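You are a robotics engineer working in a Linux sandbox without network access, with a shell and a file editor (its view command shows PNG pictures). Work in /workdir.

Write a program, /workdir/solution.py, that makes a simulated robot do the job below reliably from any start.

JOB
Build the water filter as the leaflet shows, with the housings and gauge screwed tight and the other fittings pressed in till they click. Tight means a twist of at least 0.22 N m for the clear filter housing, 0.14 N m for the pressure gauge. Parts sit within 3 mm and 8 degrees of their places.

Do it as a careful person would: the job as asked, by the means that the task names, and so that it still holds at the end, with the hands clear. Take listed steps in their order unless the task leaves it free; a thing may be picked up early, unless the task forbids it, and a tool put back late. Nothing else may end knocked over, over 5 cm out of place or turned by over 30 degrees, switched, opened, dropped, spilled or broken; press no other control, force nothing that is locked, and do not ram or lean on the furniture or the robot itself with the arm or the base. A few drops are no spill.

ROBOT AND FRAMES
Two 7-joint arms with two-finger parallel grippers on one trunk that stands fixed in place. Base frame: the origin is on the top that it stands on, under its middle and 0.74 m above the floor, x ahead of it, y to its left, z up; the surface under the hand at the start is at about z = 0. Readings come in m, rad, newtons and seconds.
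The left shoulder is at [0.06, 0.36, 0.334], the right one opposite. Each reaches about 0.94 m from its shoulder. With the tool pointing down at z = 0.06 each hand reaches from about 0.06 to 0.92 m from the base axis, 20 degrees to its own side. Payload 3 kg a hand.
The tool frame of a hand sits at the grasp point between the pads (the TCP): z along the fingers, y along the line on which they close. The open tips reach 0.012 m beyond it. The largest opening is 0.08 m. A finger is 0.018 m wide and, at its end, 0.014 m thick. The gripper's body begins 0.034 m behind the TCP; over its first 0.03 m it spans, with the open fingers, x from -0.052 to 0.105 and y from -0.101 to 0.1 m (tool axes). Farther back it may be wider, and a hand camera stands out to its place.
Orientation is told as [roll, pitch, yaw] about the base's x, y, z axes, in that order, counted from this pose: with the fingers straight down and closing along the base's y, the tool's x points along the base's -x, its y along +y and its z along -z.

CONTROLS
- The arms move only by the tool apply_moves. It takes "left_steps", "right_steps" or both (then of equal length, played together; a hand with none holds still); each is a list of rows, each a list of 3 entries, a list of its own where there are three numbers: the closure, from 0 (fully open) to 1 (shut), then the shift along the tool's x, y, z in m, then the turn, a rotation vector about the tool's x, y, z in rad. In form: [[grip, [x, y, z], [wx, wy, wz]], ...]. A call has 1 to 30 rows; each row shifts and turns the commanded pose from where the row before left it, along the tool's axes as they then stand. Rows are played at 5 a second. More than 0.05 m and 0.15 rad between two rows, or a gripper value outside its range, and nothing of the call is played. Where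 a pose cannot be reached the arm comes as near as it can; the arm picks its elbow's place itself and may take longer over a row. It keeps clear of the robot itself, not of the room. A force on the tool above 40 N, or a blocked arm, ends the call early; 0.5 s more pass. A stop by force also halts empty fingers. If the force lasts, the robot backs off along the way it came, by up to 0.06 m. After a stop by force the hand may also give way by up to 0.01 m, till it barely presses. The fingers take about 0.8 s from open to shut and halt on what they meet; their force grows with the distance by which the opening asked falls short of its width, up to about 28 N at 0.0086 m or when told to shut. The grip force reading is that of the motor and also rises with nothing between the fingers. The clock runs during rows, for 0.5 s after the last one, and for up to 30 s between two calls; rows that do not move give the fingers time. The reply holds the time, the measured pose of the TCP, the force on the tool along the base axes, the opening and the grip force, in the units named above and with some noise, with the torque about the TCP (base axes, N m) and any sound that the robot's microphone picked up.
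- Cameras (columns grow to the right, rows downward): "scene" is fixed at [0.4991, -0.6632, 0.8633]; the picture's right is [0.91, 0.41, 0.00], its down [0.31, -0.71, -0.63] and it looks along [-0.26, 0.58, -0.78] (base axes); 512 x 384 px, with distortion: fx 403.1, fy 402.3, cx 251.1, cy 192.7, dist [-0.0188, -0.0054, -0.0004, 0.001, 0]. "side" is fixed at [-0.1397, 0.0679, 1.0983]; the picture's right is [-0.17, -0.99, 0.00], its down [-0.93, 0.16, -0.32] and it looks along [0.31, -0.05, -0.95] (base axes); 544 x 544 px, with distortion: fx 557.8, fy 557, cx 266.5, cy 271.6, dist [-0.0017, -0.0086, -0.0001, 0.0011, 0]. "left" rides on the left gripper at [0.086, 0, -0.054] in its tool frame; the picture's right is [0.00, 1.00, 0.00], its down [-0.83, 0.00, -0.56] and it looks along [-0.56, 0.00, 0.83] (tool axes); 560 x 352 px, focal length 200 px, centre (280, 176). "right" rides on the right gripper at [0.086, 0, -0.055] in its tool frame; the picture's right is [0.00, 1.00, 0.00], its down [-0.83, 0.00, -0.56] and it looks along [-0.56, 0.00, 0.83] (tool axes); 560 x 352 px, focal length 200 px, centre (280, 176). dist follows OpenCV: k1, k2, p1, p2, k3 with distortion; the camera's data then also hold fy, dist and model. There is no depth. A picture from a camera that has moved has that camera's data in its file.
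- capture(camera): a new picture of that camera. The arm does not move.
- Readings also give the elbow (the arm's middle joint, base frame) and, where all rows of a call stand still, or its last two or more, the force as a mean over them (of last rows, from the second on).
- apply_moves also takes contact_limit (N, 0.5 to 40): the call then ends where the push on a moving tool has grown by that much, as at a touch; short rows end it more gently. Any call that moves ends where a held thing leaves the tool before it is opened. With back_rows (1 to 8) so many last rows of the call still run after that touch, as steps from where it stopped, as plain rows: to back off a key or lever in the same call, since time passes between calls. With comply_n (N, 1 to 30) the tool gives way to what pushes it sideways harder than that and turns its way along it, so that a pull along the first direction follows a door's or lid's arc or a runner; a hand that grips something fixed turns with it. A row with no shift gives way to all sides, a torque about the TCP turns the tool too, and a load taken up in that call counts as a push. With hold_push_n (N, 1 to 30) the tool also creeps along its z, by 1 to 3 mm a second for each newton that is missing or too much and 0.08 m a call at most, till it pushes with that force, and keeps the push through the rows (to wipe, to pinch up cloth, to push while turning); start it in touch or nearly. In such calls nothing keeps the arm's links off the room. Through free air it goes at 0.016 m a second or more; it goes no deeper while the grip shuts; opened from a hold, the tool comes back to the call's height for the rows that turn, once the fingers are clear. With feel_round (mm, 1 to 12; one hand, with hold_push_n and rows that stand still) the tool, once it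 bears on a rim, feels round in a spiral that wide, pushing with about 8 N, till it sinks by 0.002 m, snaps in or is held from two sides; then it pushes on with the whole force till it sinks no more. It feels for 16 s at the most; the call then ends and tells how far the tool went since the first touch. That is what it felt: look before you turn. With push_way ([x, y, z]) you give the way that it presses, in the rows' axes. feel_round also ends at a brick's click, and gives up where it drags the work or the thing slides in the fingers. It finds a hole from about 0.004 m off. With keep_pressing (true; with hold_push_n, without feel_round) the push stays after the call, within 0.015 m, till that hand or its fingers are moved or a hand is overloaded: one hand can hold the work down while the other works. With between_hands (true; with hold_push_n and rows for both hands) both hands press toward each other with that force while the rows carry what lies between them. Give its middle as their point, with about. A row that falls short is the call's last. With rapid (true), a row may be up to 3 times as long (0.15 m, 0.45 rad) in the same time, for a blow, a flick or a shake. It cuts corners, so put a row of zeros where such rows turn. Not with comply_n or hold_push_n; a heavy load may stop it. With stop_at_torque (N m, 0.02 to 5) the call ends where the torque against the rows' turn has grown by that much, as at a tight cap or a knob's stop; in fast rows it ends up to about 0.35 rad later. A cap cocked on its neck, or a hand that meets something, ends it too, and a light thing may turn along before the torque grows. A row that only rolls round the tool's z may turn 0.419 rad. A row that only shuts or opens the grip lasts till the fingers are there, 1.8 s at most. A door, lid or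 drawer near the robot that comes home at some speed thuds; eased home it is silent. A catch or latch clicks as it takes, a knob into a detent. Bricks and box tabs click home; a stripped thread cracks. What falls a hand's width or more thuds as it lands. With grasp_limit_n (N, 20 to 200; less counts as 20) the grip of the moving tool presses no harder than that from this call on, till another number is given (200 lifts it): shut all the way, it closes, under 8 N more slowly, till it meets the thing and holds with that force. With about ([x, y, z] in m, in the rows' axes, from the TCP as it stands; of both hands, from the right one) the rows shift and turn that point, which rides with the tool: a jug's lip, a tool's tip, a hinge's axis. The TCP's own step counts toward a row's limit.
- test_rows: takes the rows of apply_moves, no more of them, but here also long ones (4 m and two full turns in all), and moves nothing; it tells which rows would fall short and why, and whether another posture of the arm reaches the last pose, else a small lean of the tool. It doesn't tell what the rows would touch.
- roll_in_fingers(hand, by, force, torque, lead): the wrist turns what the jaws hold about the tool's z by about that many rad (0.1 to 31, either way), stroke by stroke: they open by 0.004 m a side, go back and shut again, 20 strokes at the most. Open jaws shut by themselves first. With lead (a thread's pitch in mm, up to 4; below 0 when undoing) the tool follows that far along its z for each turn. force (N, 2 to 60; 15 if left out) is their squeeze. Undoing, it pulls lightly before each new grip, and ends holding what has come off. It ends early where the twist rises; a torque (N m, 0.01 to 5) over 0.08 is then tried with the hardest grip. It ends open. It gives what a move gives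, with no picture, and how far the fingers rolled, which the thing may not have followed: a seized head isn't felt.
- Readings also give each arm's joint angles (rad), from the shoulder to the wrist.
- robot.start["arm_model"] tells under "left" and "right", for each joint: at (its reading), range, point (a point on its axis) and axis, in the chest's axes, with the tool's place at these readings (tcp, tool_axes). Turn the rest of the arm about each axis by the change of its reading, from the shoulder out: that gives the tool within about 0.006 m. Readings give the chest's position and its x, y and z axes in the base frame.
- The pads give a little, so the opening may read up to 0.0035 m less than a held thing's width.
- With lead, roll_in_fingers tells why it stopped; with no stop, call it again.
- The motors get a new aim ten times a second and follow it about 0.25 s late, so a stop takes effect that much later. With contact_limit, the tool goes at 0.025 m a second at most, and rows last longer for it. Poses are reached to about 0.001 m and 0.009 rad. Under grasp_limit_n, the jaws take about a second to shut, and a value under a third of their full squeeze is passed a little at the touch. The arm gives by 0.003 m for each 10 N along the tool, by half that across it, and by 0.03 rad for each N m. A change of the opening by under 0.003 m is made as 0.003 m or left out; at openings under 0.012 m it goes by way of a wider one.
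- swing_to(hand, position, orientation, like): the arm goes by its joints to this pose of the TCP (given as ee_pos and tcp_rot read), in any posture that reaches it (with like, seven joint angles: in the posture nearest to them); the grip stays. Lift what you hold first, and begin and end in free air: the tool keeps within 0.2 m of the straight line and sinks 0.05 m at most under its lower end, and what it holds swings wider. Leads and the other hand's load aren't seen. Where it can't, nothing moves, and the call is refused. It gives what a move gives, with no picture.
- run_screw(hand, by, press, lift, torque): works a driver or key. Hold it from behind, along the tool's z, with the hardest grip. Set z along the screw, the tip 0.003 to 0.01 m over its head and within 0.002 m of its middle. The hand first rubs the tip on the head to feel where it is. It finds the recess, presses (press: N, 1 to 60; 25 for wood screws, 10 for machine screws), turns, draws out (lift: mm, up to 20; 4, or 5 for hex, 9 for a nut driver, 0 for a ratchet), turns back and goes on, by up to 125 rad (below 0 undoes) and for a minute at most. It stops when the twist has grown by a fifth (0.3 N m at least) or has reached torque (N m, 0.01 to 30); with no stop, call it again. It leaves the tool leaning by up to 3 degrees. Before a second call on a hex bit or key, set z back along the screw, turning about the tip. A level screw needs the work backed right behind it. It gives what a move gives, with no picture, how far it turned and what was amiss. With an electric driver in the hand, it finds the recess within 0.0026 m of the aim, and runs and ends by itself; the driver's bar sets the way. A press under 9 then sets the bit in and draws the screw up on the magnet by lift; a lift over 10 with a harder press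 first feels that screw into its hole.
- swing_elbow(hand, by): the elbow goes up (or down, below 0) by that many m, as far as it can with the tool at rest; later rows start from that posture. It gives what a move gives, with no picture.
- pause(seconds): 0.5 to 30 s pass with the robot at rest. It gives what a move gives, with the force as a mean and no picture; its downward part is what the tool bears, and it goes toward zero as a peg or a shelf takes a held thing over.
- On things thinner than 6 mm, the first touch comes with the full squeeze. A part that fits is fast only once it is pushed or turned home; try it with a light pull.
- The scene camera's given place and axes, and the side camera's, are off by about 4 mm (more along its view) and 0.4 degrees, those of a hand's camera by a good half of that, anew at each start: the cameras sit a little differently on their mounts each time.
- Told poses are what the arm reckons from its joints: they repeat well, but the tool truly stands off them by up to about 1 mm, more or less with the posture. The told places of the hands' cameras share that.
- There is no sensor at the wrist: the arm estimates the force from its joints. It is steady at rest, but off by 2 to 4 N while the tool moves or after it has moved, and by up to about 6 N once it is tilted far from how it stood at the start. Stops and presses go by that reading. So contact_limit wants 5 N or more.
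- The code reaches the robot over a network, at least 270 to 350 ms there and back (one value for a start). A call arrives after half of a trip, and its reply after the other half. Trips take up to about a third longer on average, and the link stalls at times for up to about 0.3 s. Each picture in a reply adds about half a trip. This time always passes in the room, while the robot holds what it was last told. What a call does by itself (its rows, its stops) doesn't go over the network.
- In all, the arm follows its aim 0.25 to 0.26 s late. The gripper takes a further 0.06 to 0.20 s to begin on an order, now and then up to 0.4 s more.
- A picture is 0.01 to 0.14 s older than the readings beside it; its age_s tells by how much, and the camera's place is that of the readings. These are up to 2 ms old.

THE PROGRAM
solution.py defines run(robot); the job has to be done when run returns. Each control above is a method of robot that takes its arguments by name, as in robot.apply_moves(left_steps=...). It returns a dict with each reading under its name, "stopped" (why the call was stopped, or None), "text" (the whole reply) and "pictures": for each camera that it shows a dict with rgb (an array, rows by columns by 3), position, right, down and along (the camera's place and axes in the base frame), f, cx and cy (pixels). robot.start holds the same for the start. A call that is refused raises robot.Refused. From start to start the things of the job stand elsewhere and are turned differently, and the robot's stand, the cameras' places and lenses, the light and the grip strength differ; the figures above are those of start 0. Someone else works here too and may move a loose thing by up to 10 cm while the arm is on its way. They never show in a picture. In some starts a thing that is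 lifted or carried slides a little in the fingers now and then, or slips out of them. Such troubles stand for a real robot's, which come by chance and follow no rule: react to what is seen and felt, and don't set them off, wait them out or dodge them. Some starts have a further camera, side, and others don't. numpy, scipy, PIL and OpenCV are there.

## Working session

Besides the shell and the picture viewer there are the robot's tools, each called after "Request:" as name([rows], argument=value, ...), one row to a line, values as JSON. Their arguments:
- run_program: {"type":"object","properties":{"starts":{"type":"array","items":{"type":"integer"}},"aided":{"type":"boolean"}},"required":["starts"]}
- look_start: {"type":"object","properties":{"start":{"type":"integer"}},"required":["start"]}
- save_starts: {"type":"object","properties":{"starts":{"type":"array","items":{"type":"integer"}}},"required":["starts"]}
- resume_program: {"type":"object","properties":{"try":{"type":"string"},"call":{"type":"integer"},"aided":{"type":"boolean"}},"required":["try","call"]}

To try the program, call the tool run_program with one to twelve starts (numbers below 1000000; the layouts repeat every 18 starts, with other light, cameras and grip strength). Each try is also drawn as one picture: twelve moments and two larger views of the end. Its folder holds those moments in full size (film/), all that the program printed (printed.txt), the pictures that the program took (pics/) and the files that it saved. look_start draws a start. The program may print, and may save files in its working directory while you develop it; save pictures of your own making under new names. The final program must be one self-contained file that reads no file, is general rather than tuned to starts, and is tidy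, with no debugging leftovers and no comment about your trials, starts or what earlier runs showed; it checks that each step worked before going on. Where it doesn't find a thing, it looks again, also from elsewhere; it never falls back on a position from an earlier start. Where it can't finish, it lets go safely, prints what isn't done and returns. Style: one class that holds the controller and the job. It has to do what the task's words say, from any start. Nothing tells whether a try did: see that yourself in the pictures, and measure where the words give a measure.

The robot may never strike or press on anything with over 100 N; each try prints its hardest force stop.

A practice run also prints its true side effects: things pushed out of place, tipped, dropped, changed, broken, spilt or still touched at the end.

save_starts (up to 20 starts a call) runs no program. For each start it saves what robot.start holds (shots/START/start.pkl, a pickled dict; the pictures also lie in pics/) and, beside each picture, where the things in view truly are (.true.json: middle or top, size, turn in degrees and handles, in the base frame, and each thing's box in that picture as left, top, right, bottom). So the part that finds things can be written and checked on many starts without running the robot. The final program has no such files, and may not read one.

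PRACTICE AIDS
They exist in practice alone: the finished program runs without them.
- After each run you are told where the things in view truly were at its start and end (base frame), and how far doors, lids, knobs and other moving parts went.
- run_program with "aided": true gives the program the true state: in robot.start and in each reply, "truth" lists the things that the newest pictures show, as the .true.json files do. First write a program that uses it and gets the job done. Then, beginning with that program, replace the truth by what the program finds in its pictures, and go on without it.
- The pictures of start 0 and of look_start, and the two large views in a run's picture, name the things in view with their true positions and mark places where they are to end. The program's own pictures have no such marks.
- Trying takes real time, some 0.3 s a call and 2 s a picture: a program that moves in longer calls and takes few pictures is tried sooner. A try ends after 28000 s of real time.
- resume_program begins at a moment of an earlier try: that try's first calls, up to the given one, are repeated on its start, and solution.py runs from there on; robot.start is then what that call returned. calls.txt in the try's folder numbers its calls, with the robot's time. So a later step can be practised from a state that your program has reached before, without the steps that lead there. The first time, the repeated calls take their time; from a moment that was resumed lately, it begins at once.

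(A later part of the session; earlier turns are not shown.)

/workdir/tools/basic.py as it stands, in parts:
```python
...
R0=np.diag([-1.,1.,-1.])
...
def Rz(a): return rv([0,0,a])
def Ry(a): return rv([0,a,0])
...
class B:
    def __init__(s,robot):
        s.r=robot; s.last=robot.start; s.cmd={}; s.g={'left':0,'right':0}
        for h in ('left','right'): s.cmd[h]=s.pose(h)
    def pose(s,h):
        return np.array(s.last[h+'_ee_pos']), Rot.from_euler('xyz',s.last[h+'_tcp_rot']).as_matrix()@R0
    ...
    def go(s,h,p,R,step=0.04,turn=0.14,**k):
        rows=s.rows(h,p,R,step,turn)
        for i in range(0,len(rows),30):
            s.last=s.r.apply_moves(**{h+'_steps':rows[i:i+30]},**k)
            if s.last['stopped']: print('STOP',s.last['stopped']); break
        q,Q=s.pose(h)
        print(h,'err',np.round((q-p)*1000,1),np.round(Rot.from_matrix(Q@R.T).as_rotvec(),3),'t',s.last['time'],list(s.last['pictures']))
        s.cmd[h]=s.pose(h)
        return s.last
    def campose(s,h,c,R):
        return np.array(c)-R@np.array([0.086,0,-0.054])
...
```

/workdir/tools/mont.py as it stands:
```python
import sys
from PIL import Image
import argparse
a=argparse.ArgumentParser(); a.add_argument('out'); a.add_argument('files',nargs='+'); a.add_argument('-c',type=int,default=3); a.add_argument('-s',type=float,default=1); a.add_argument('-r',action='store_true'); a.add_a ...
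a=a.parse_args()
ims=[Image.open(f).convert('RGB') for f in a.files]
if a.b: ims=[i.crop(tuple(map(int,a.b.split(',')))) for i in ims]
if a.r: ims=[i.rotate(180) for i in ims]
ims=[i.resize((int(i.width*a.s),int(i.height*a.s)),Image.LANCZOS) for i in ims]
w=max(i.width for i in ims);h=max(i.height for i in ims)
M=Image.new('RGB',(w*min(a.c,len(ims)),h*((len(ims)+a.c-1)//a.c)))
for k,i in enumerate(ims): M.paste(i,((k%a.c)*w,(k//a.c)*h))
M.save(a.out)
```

View /workdir/view/a.png

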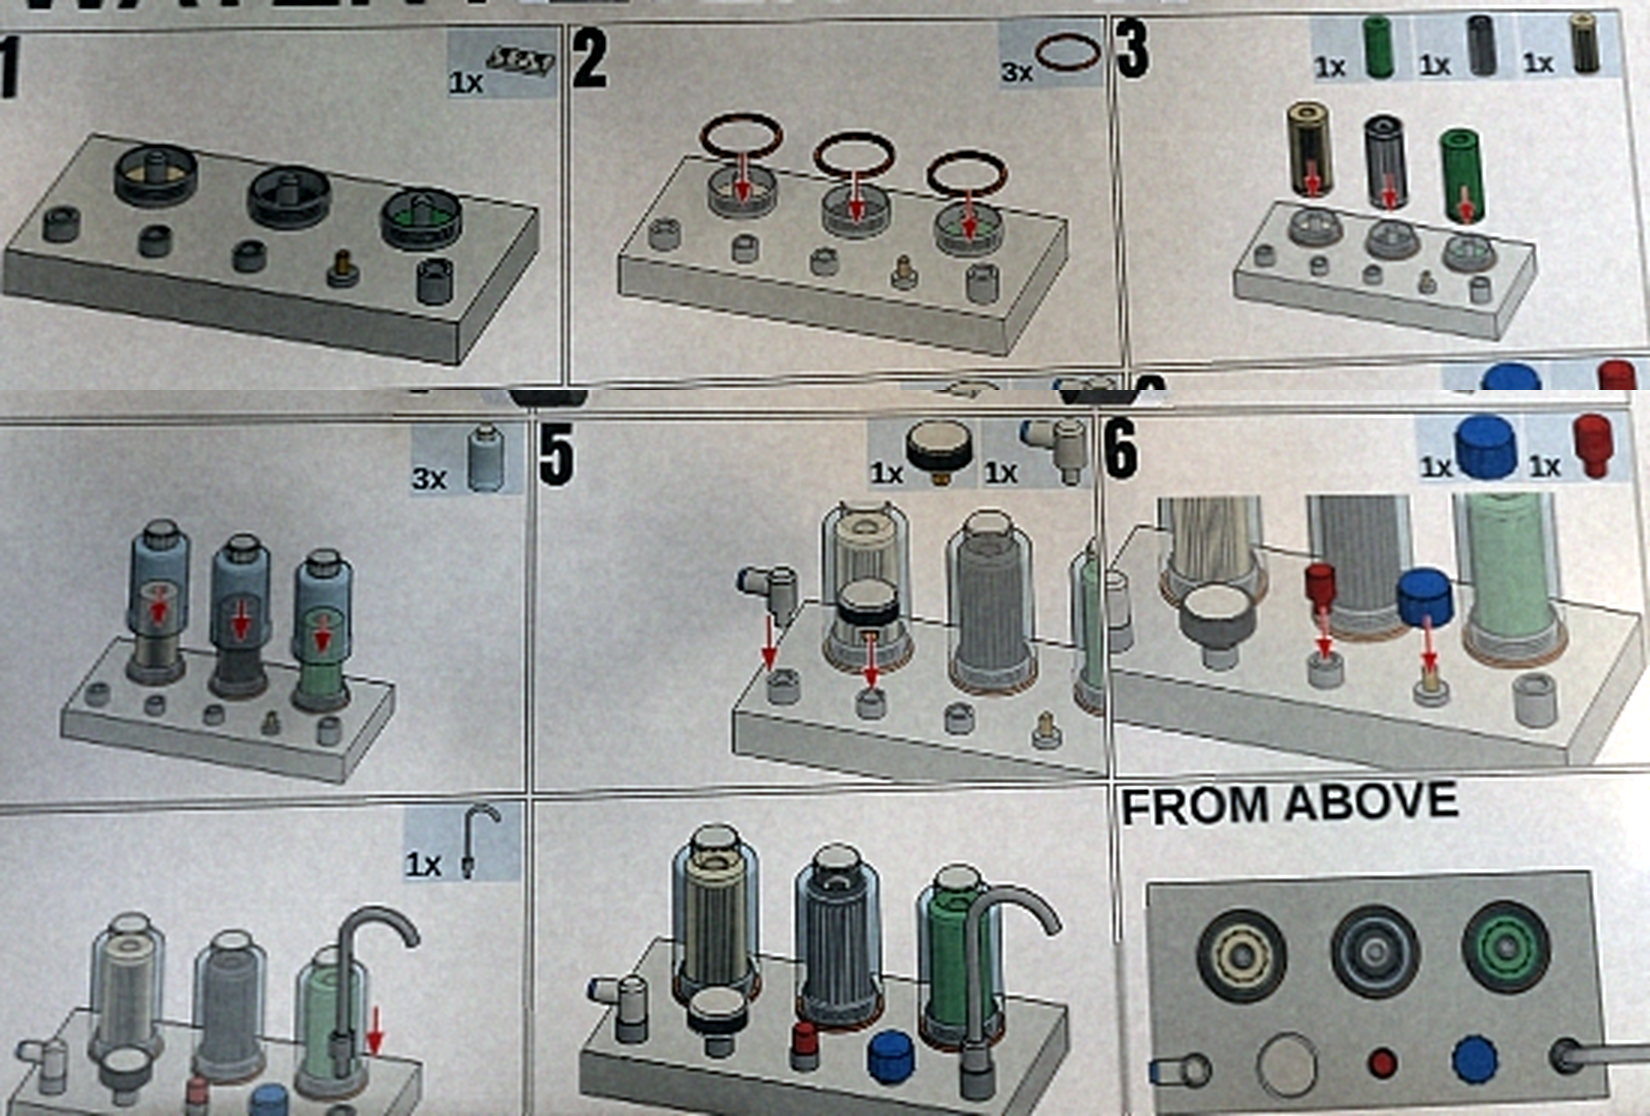

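View /workdir/runs/003_start3/film.png

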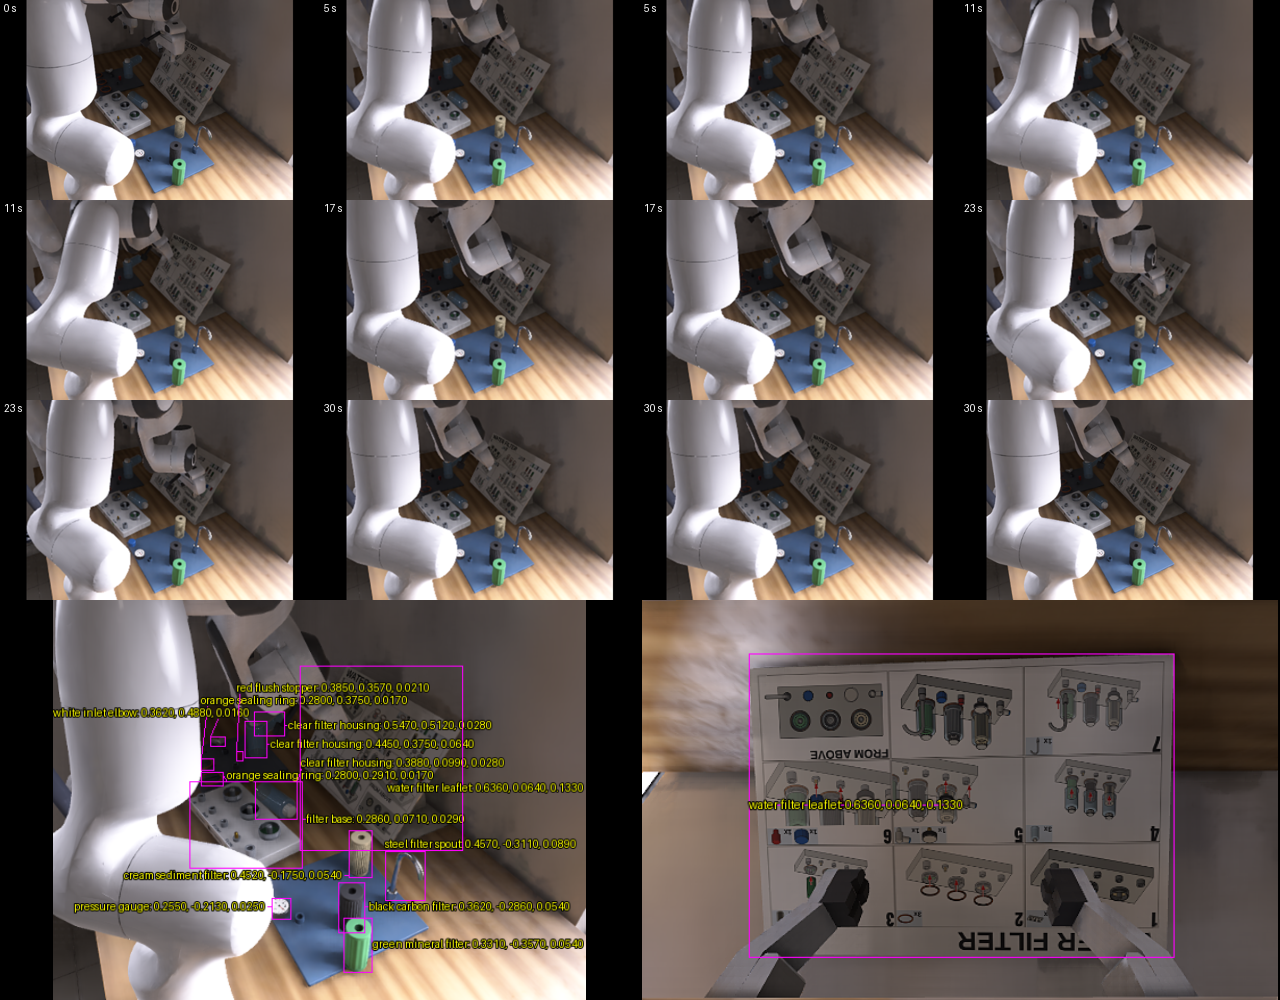

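```bash
cd /workdir; python3 tools/mont.py view/a.png $(for i in 0 1 2 3 4 5 6 7 8 9 10 11 12 13 14 15 16 17; do echo shots/$i/pics/000_left.png shots/$i/pics/000_right.png; done) -c 6 -s 0.5 -r
```

```text
(no output)
```

View /workdir/view/a.png

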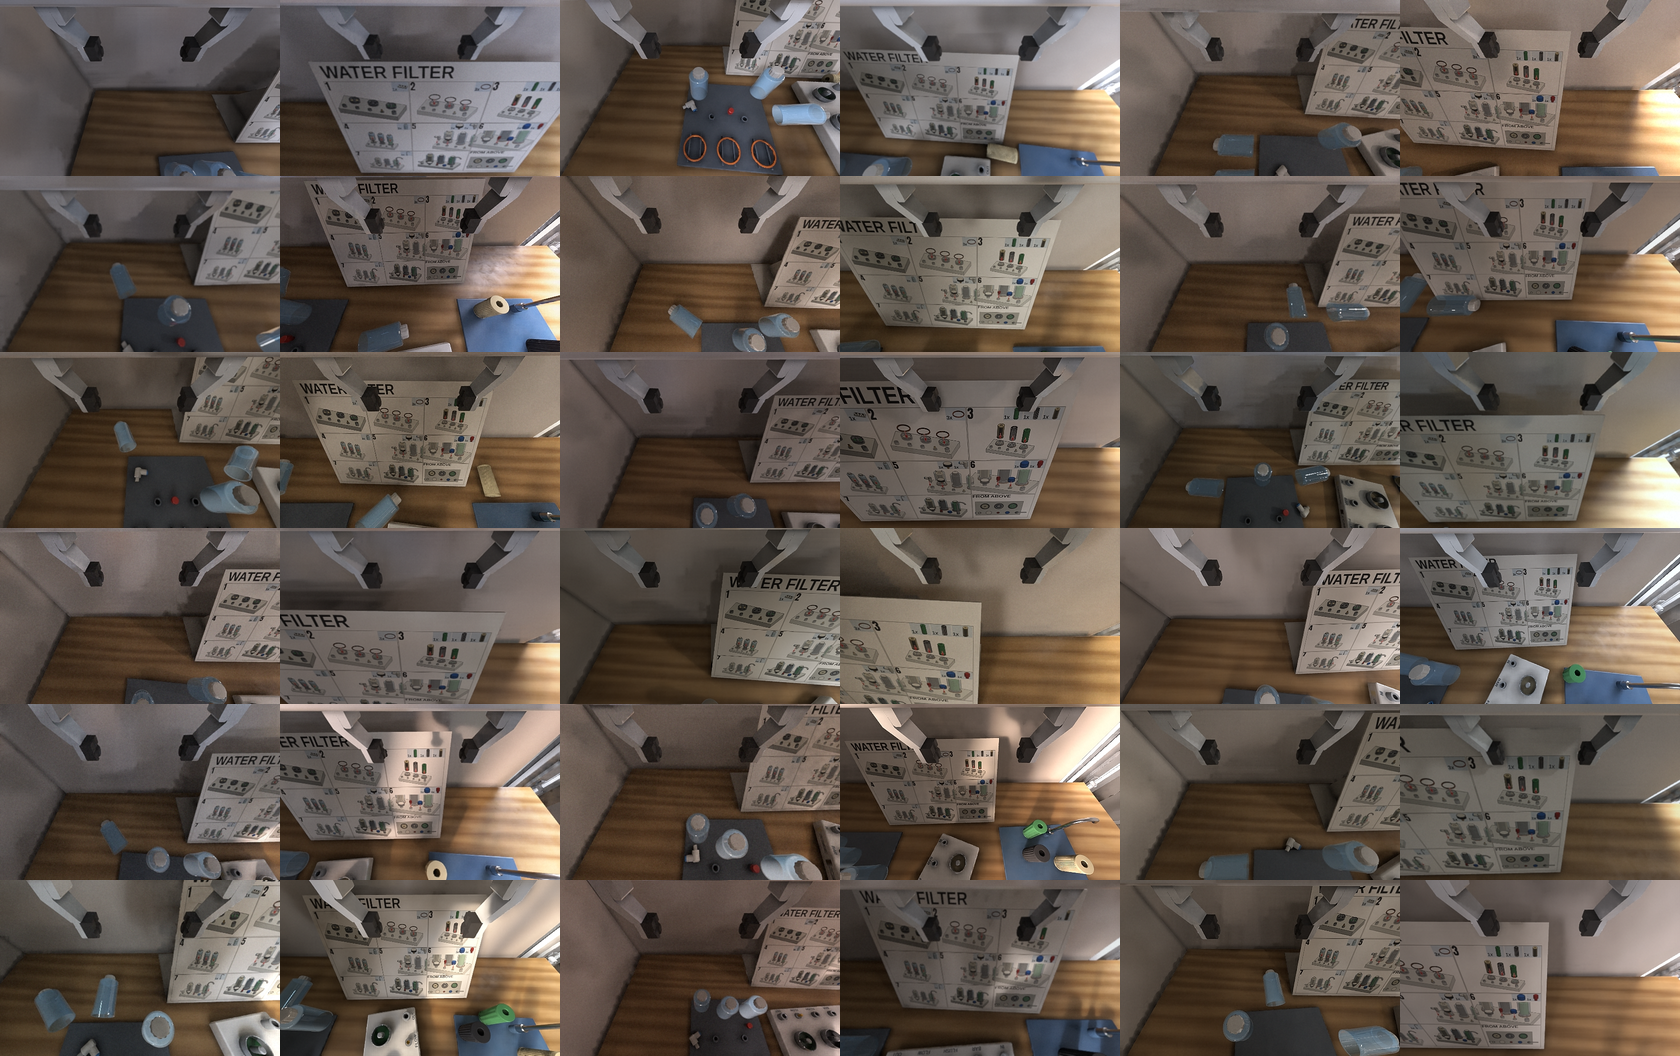

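```bash
cd /workdir; cat tools/basic.py > solution.py; cat >> solution.py <<'E'
import pickle
def run(robot):
    b=B(robot); shots=[]
    def rec(r,h,tag):
        shots.append(dict(tag=tag,h=h,pic=r['pictures'][h],truth=r.get('truth'),read={k:v for k,v in b.last.items() if k not in('pictures','truth')}))
    def look(h,t,d,R,tag):
        rec(b.look(h,t,d,R),h,tag)
    def cam(yaw,elev):  # camera looks toward azimuth yaw, elev below horizontal
        return Rz(yaw)@Ry(elev-math.radians(55.8))@R0
    D=math.radians
    # look at right hand with left camera
    b.go('right',[0.35,0.0,0.3],R0)
    b.go('left',[0.35,0.4,0.35],cam(D(-90),D(30)))
    look('left',[0.35,0,0.38],0.26,cam(D(-90),D(0)),'hand_side')
    b.go('right',[0.35,0.0,0.3],Rz(D(90))@R0)
    rec(robot.capture(camera='left'),'left','hand_front')
    b.g['right']=1
    b.go('right',[0.35,0.08,0.36],Rz(D(90))@R0,step=0.01)
    rec(robot.capture(camera='left'),'left','hand_front_shut')
    b.g['right']=0
    b.go('right',[0.35,0.08,0.361],Rz(D(90))@R0,step=0.0002)
    rec(robot.capture(camera='left'),'left','hand_front_open')
    b.go('right',[0.35,-0.3,0.3],R0)
    b.go('left',[0.3,0.35,0.3],cam(0,D(70)))
    look('left',[0.32,0.35,0],0.33,cam(0,D(90)),'mat')
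    look('left',[0.23,0.325,0.01],0.14,cam(0,D(70)),'ring')
    b.go('left',[0.3,0.45,0.2],cam(0,D(70)))
    look('left',[0.333,0.45,0.016],0.11,cam(0,D(85)),'elbow')
    b.go('left',[0.3,0.45,0.2],cam(0,D(70)))
    look('left',[0.451,0.508,0.028],0.16,cam(0,D(85)),'housing')
    b.go('left',[0.3,0.45,0.3],R0)
    b.go('right',[0.3,0.0,0.3],R0)
    look('right',[0.274,0.03,0.03],0.2,cam(0,D(90)),'base')
    b.go('right',[0.274,0.03,0.25],cam(D(90),D(80)))
    look('right',[0.274,0.03,0.03],0.14,cam(D(90),D(90)),'base')
    look('right',[0.274,0.02,0.04],0.14,cam(D(90),D(50)),'base')
    for x in (0.19,0.274,0.36):
        look('right',[x,0.01,0.04],0.085,cam(D(90),D(60)),'base')
    for x in (0.36,0.274,0.19):
        look('right',[x,0.0,0.04],0.115,cam(D(90),D(90)),'base')
    b.go('right',[0.274,0.03,0.25],cam(D(90),D(80)))
    b.go('right',[0.274,-0.25,0.3],cam(0,D(80)))
    look('right',[0.32,-0.29,0],0.33,cam(0,D(90)),'mat')
    b.go('right',[0.2,-0.15,0.2],cam(D(90),D(80)))
    look('right',[0.183,-0.17,0.016],0.115,cam(D(90),D(80)),'knob')
    b.go('right',[0.2,-0.15,0.25],cam(D(90),D(80)))
    pickle.dump(shots,open('shots.pkl','wb'))
E
```

```text
(no output)
```

Request:
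run_program(starts=[4], aided=true)

```text
start 4: the program ran to its end; ended at 82 s after 51 calls; force stops 5, the hardest at 46 N; side effects: none; picture: runs/004_start4/film.png
truly, at the start (base frame, m): filter base middle [0.274, 0.03, 0.029], turned -2.0 degrees; orange sealing ring middle [0.23, 0.409, 0.017], turned -90.0 degrees; cream sediment filter middle [0.265, -0.383, 0.054], turned 116.0 degrees; orange sealing ring middle [0.23, 0.325, 0.017], turned -90.0 degrees; black carbon filter middle [0.302, -0.297, 0.054], turned -60.0 degrees; orange sealing ring middle [0.23, 0.241, 0.017], turned -90.0 degrees; green mineral filter middle [0.411, -0.242, 0.054], turned -167.0 degrees; clear filter housing middle [0.451, 0.508, 0.028], turned 147.0 degrees; clear filter housing middle [0.395, 0.325, 0.064], turned -90.0 degrees; clear filter housing middle [0.429, 0.23, 0.064], turned -95.0 degrees; white inlet elbow middle [0.333, 0.45, 0.016], turned -87.0 degrees; pressure gauge middle [0.21, -0.271, 0.025], turned -32.0 degrees; red flush stopper middle [0.327, 0.327, 0.021], turned 138.0 degrees; blue flow knob middle [0.183, -0.17, 0.016], turned -162.0 degrees; steel filter spout middle [0.407, -0.361, 0.089], turned -90.0 degrees; water filter leaflet middle [0.582, 0.004, 0.133], turned -92.0 degrees
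truly, at the end (base frame, m): filter base middle [0.325, 0.025, 0.029], turned -6.0 degrees; orange sealing ring middle [0.23, 0.409, 0.017], turned -90.0 degrees; cream sediment filter middle [0.265, -0.383, 0.054], turned 116.0 degrees; orange sealing ring middle [0.23, 0.325, 0.017], turned -90.0 degrees; black carbon filter middle [0.302, -0.297, 0.054], turned -60.0 degrees; orange sealing ring middle [0.23, 0.241, 0.017], turned -90.0 degrees; green mineral filter middle [0.411, -0.242, 0.054], turned -167.0 degrees; clear filter housing middle [0.451, 0.516, 0.028], turned 147.0 degrees; clear filter housing middle [0.501, 0.336, 0.028], turned -90.0 degrees; clear filter housing middle [0.429, 0.23, 0.064], turned -95.0 degrees; white inlet elbow middle [0.334, 0.45, 0.016], turned -87.0 degrees; pressure gauge middle [0.21, -0.271, 0.025], turned -32.0 degrees; red flush stopper middle [0.327, 0.327, 0.021], turned 138.0 degrees; blue flow knob middle [0.183, -0.17, 0.016], turned -162.0 degrees; steel filter spout middle [0.407, -0.361, 0.089], turned -90.0 degrees; blue parts board middle [0.315, -0.285, 0.015], turned -90.0 degrees
r [-0.5  0.7  0.2] [-0.005 -0.001  0.   ] t 14.8 []
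right err [ 0.8 -0.6  0.2] [ 0.005 -0.002  0.   ] t 18.1 []
right err [-1.2 -0.1  0.4] [ 0.     0.002 -0.005] t 21.9 []
left err [-0.6 -0.1  0.1] [-0.009 -0.002  0.004] t 25.5 []
left err [ 0.4  0.  -1.4] [0.003 0.009 0.001] t 26.9 []
left err [ 9.   2.7 13.4] [ 0.003  0.026 -0.003] t 30.4 []
left err [ -37.2 -119.6 -115. ] [ 0.004  0.028 -0.005] t 31.9 []
left err [0.  0.7 0.9] [-0.    -0.011 -0.002] t 33.8 []
left err [ 0.5  0.  -0.7] [0.002 0.002 0.007] t 36.1 []
left err [-0.4 -1.7 -1.4] [-0.004  0.01  -0.003] t 38.2 []
left err [-0.8  0.  -0.8] [ 0.003 -0.014 -0.004] t 41.2 []
right err [-1.6  1.  -1.1] [-0.011  0.002  0.003] t 43.6 []
right err [ 1.3  1.4 -0.3] [0.004 0.002 0.006] t 45.4 []
right err [-0.5 -0.8  0.6] [ 0.007 -0.008 -0.005] t 50.7 []
right err [-1.7 -0.5 -1. ] [-0.005  0.004  0.004] t 52.5 []
right err [0.3 0.  0.4] [ 0.002 -0.004 -0.004] t 55.0 []
STOP stopped in row 3 (right hand): the force on the tool passed its limit at 46 N (the readings are from after the stop); the commanded pose is now the measured one
right err [11.5 -4.   9.2] [ 0.022 -0.019 -0.011] t 57.2 []
STOP stopped in row 2 (right hand): the force on the tool passed its limit at 40 N (the readings are from after the stop); the commanded pose is now the measured one
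right err [-69.1  -4.4   9.6] [ 0.024 -0.016 -0.011] t 58.9 []
STOP stopped in row 3 (right hand): the force on the tool passed its limit at 42 N (the readings are from after the stop); the commanded pose is now the measured one
right err [-1.346e+02 -1.000e-01  1.050e+01] [0.028 0.    0.003] t 60.7 []
STOP stopped in row 3 (right hand): the force on the tool passed its limit at 40 N (the readings are from after the stop); the commanded pose is now the measured one
right err [-107.4    8.7    3.5] [0.414 0.013 0.015] t 62.5 []
right err [-5.1  2.8  4. ] [0.002 0.01  0.007] t 64.5 []
STOP stopped in row 2 (right hand): the force on the tool passed its limit at 40 N (the readings are from after the stop); the commanded pose is now the measured one
right err [76.1  1.9  4.5] [-0.     0.006  0.003] t 66.2 []
right err [-0.5 -0.5  0.1] [ 0.005 -0.003 -0.006] t 68.8 []
right err [0.4 1.2 1.4] [-0.002 -0.     0.001] t 72.1 []
right err [ 0.8 -0.7 -0.5] [-0.006  0.005  0.004] t 73.5 []
right err [-0.2  0.5 -0.2] [ 0.003 -0.004  0.004] t 77.3 []
right err [ 0.8 -0.5  0.3] [-0.007 -0.002 -0.006] t 78.9 []
right err [-0.3 -1.3 -0.4] [ 0.008 -0.002  0.001] t 81.4 []
```

```bash
cd /workdir; ls runs/004_start4 runs/004_start4/pics
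```

```text
runs/004_start4:
calls.txt
film
film.png
pics
printed.txt
shots.pkl
solution.py

runs/004_start4/pics:
000_left.json
000_left.png
000_right.json
000_right.png
000_scene.json
000_scene.png
000_side.json
000_side.png
005_left.json
005_left.png
008_left.json
008_left.png
010_left.json
010_left.png
013_left.json
013_left.png
018_left.json
018_left.png
020_left.json
020_left.png
024_left.json
024_left.png
028_left.json
028_left.png
033_right.json
033_right.png
037_right.json
037_right.png
039_right.json
039_right.png
042_right.json
042_right.png
044_right.json
044_right.png
046_right.json
046_right.png
049_right.json
049_right.png
051_right.json
051_right.png
053_right.json
053_right.png
058_right.json
058_right.png
063_right.json
063_right.png
```

```bash
cd /workdir; cd runs/004_start4/pics; python3 /workdir/tools/mont.py /workdir/view/a.png 005_left.png 008_left.png 010_left.png 013_left.png 018_left.png 020_left.png 024_left.png 028_left.png -c 2 -s 1.4 -r;  python3 /workdir/tools/mont.py /workdir/view/b.png 033_right.png 037_right.png 039_right.png 042_right.png 046_right.png 051_right.png 058_right.png 063_right.png -c 2 -s 1.4 -r
```

```text
(no output)
```

View /workdir/view/a.png

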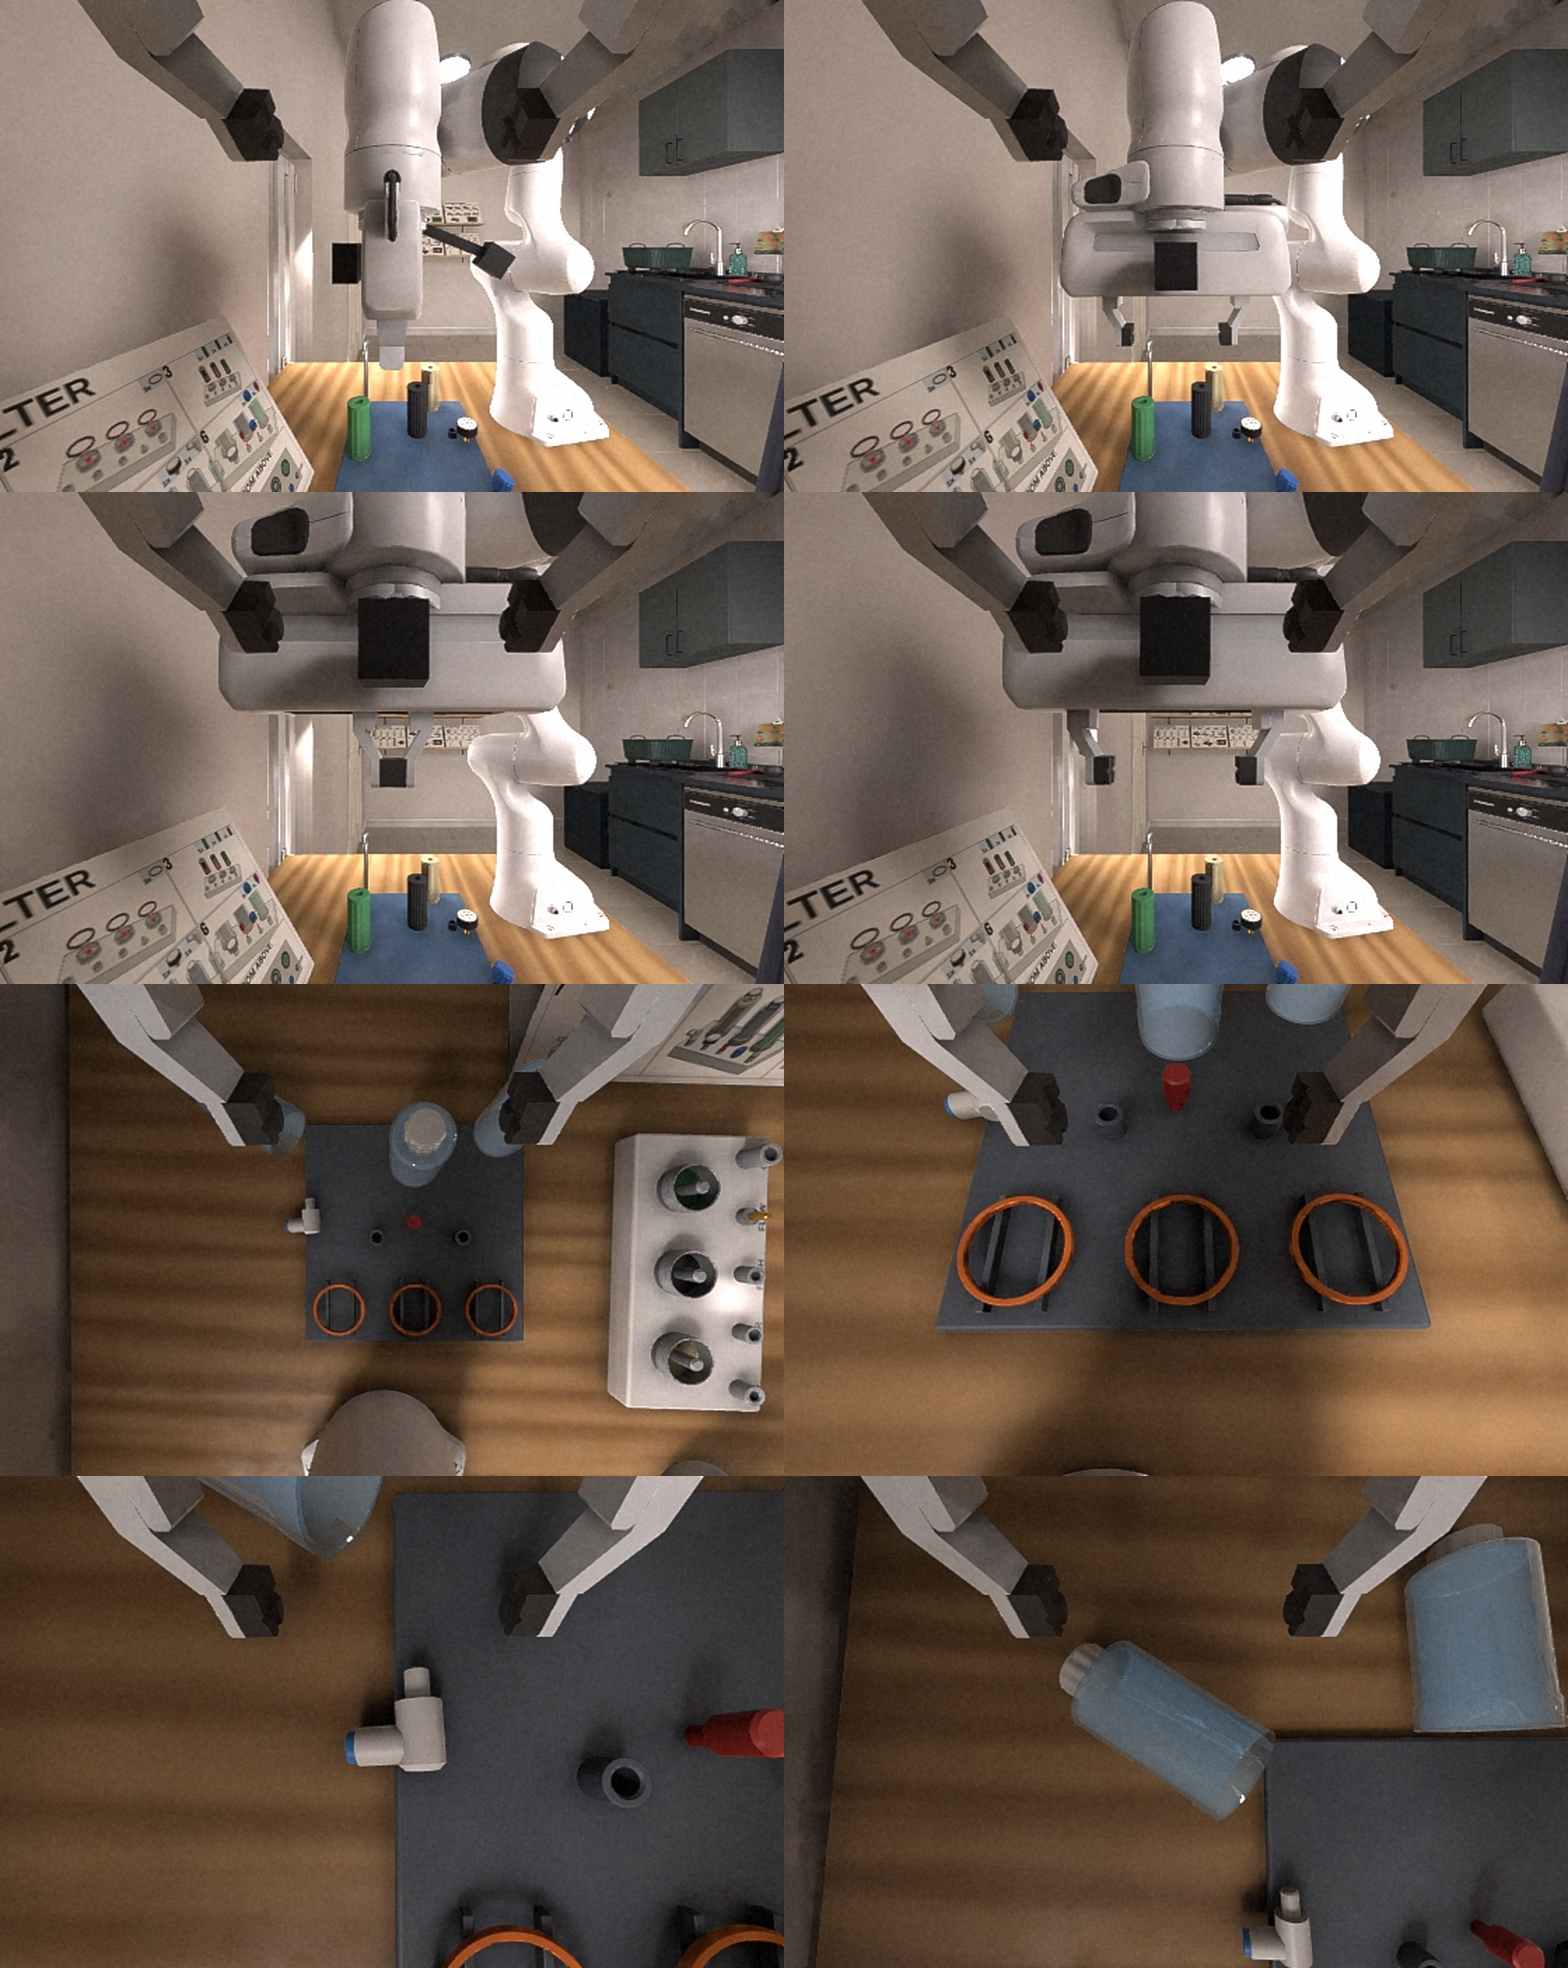

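View /workdir/view/b.png

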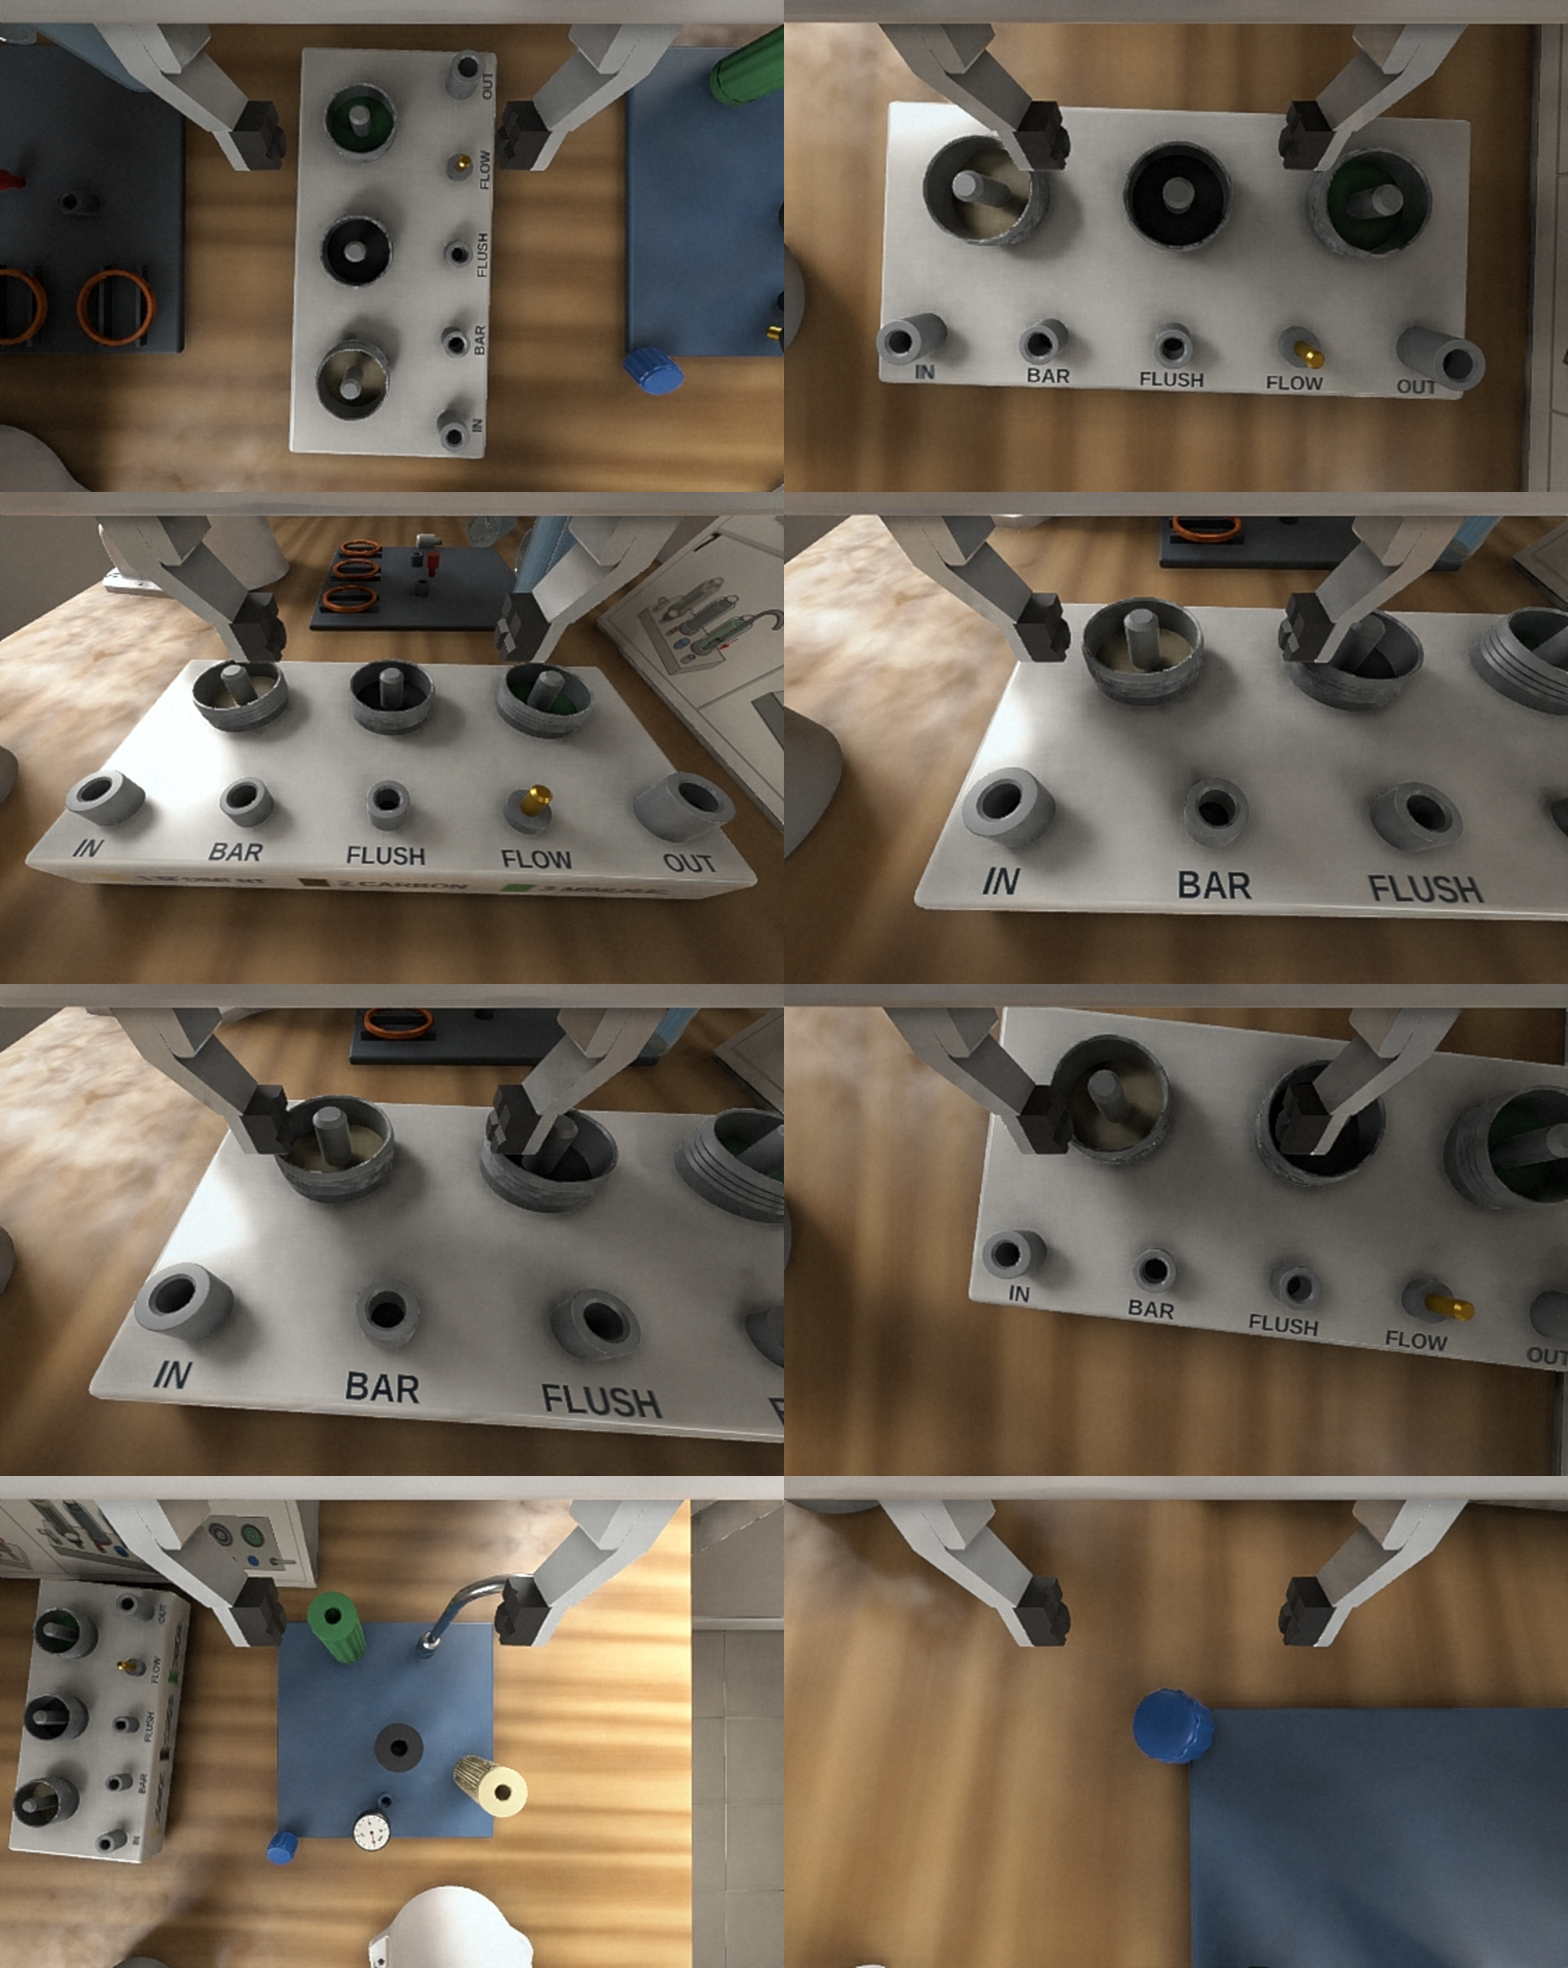

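```bash
cd /workdir
python3 - <<'E'
s=open('/workdir/tools/basic.py').read()
s=s.replace("        s.cmd[h]=s.pose(h)\n        return s.last","        s.cmd[h]=s.pose(h) if s.last['stopped'] or np.linalg.norm(q-p)>0.004 else (np.array(p,float),R)\n        if np.linalg.norm(q-p)>0.004: print(s.last['text'][:400])\n        s.log.append({k:v for k,v in s.last.items() if k not in('pictures','truth')})\n        return s.last")
s=s.replace("s.cmd={};","s.cmd={}; s.log=[];")
s=s.replace(",list(s.last['pictures']))",",s.last[h+'_joint angles'])")
open('/workdir/tools/basic.py','w').write(s)
E
cat tools/basic.py > solution.py; cat >> solution.py <<'E'
import pickle
def run(robot):
    b=B(robot); shots=[]
    D=math.radians
    def cam(yaw,elev): return Rz(D(yaw))@Ry(D(elev-55.8))@R0
    def shot(h,c,R,tag):
        b.go(h,b.campose(h,c,R),R,step=0.049,turn=0.148)
        r=robot.capture(camera=h)
        shots.append(dict(tag=tag,h=h,pic=r['pictures'][h],truth=r.get('truth'),read=b.log[-1]))
    for h,y in (('left',0.4),('right',-0.3)):
        p=b.cmd[h][0].copy(); p[2]=0.37
        b.go(h,p,R0); b.go(h,[0.38,y,0.34],R0)
    for h,sg in (('left',1),('right',-1)):
        shot(h,[0.30,0.02,0.31],cam(-sg*20,80),'base')
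        shot(h,[0.30,0.02+sg*0.1,0.29],cam(-sg*90,70),'base')
        shot(h,[0.33,sg*0.2,0.33],cam(0,85),'survey')
        shot(h,[0.29,sg*0.34,0.33],cam(0,80),'survey')
        shot(h,[0.42,sg*0.47,0.33],cam(0,85),'survey')
        shot(h,[0.40,sg*0.52,0.33],cam(-sg*80,75),'survey')
    pickle.dump(dict(shots=shots,log=b.log,start=robot.start),open('shots.pkl','wb'))
E
```

```text
(no output)
```

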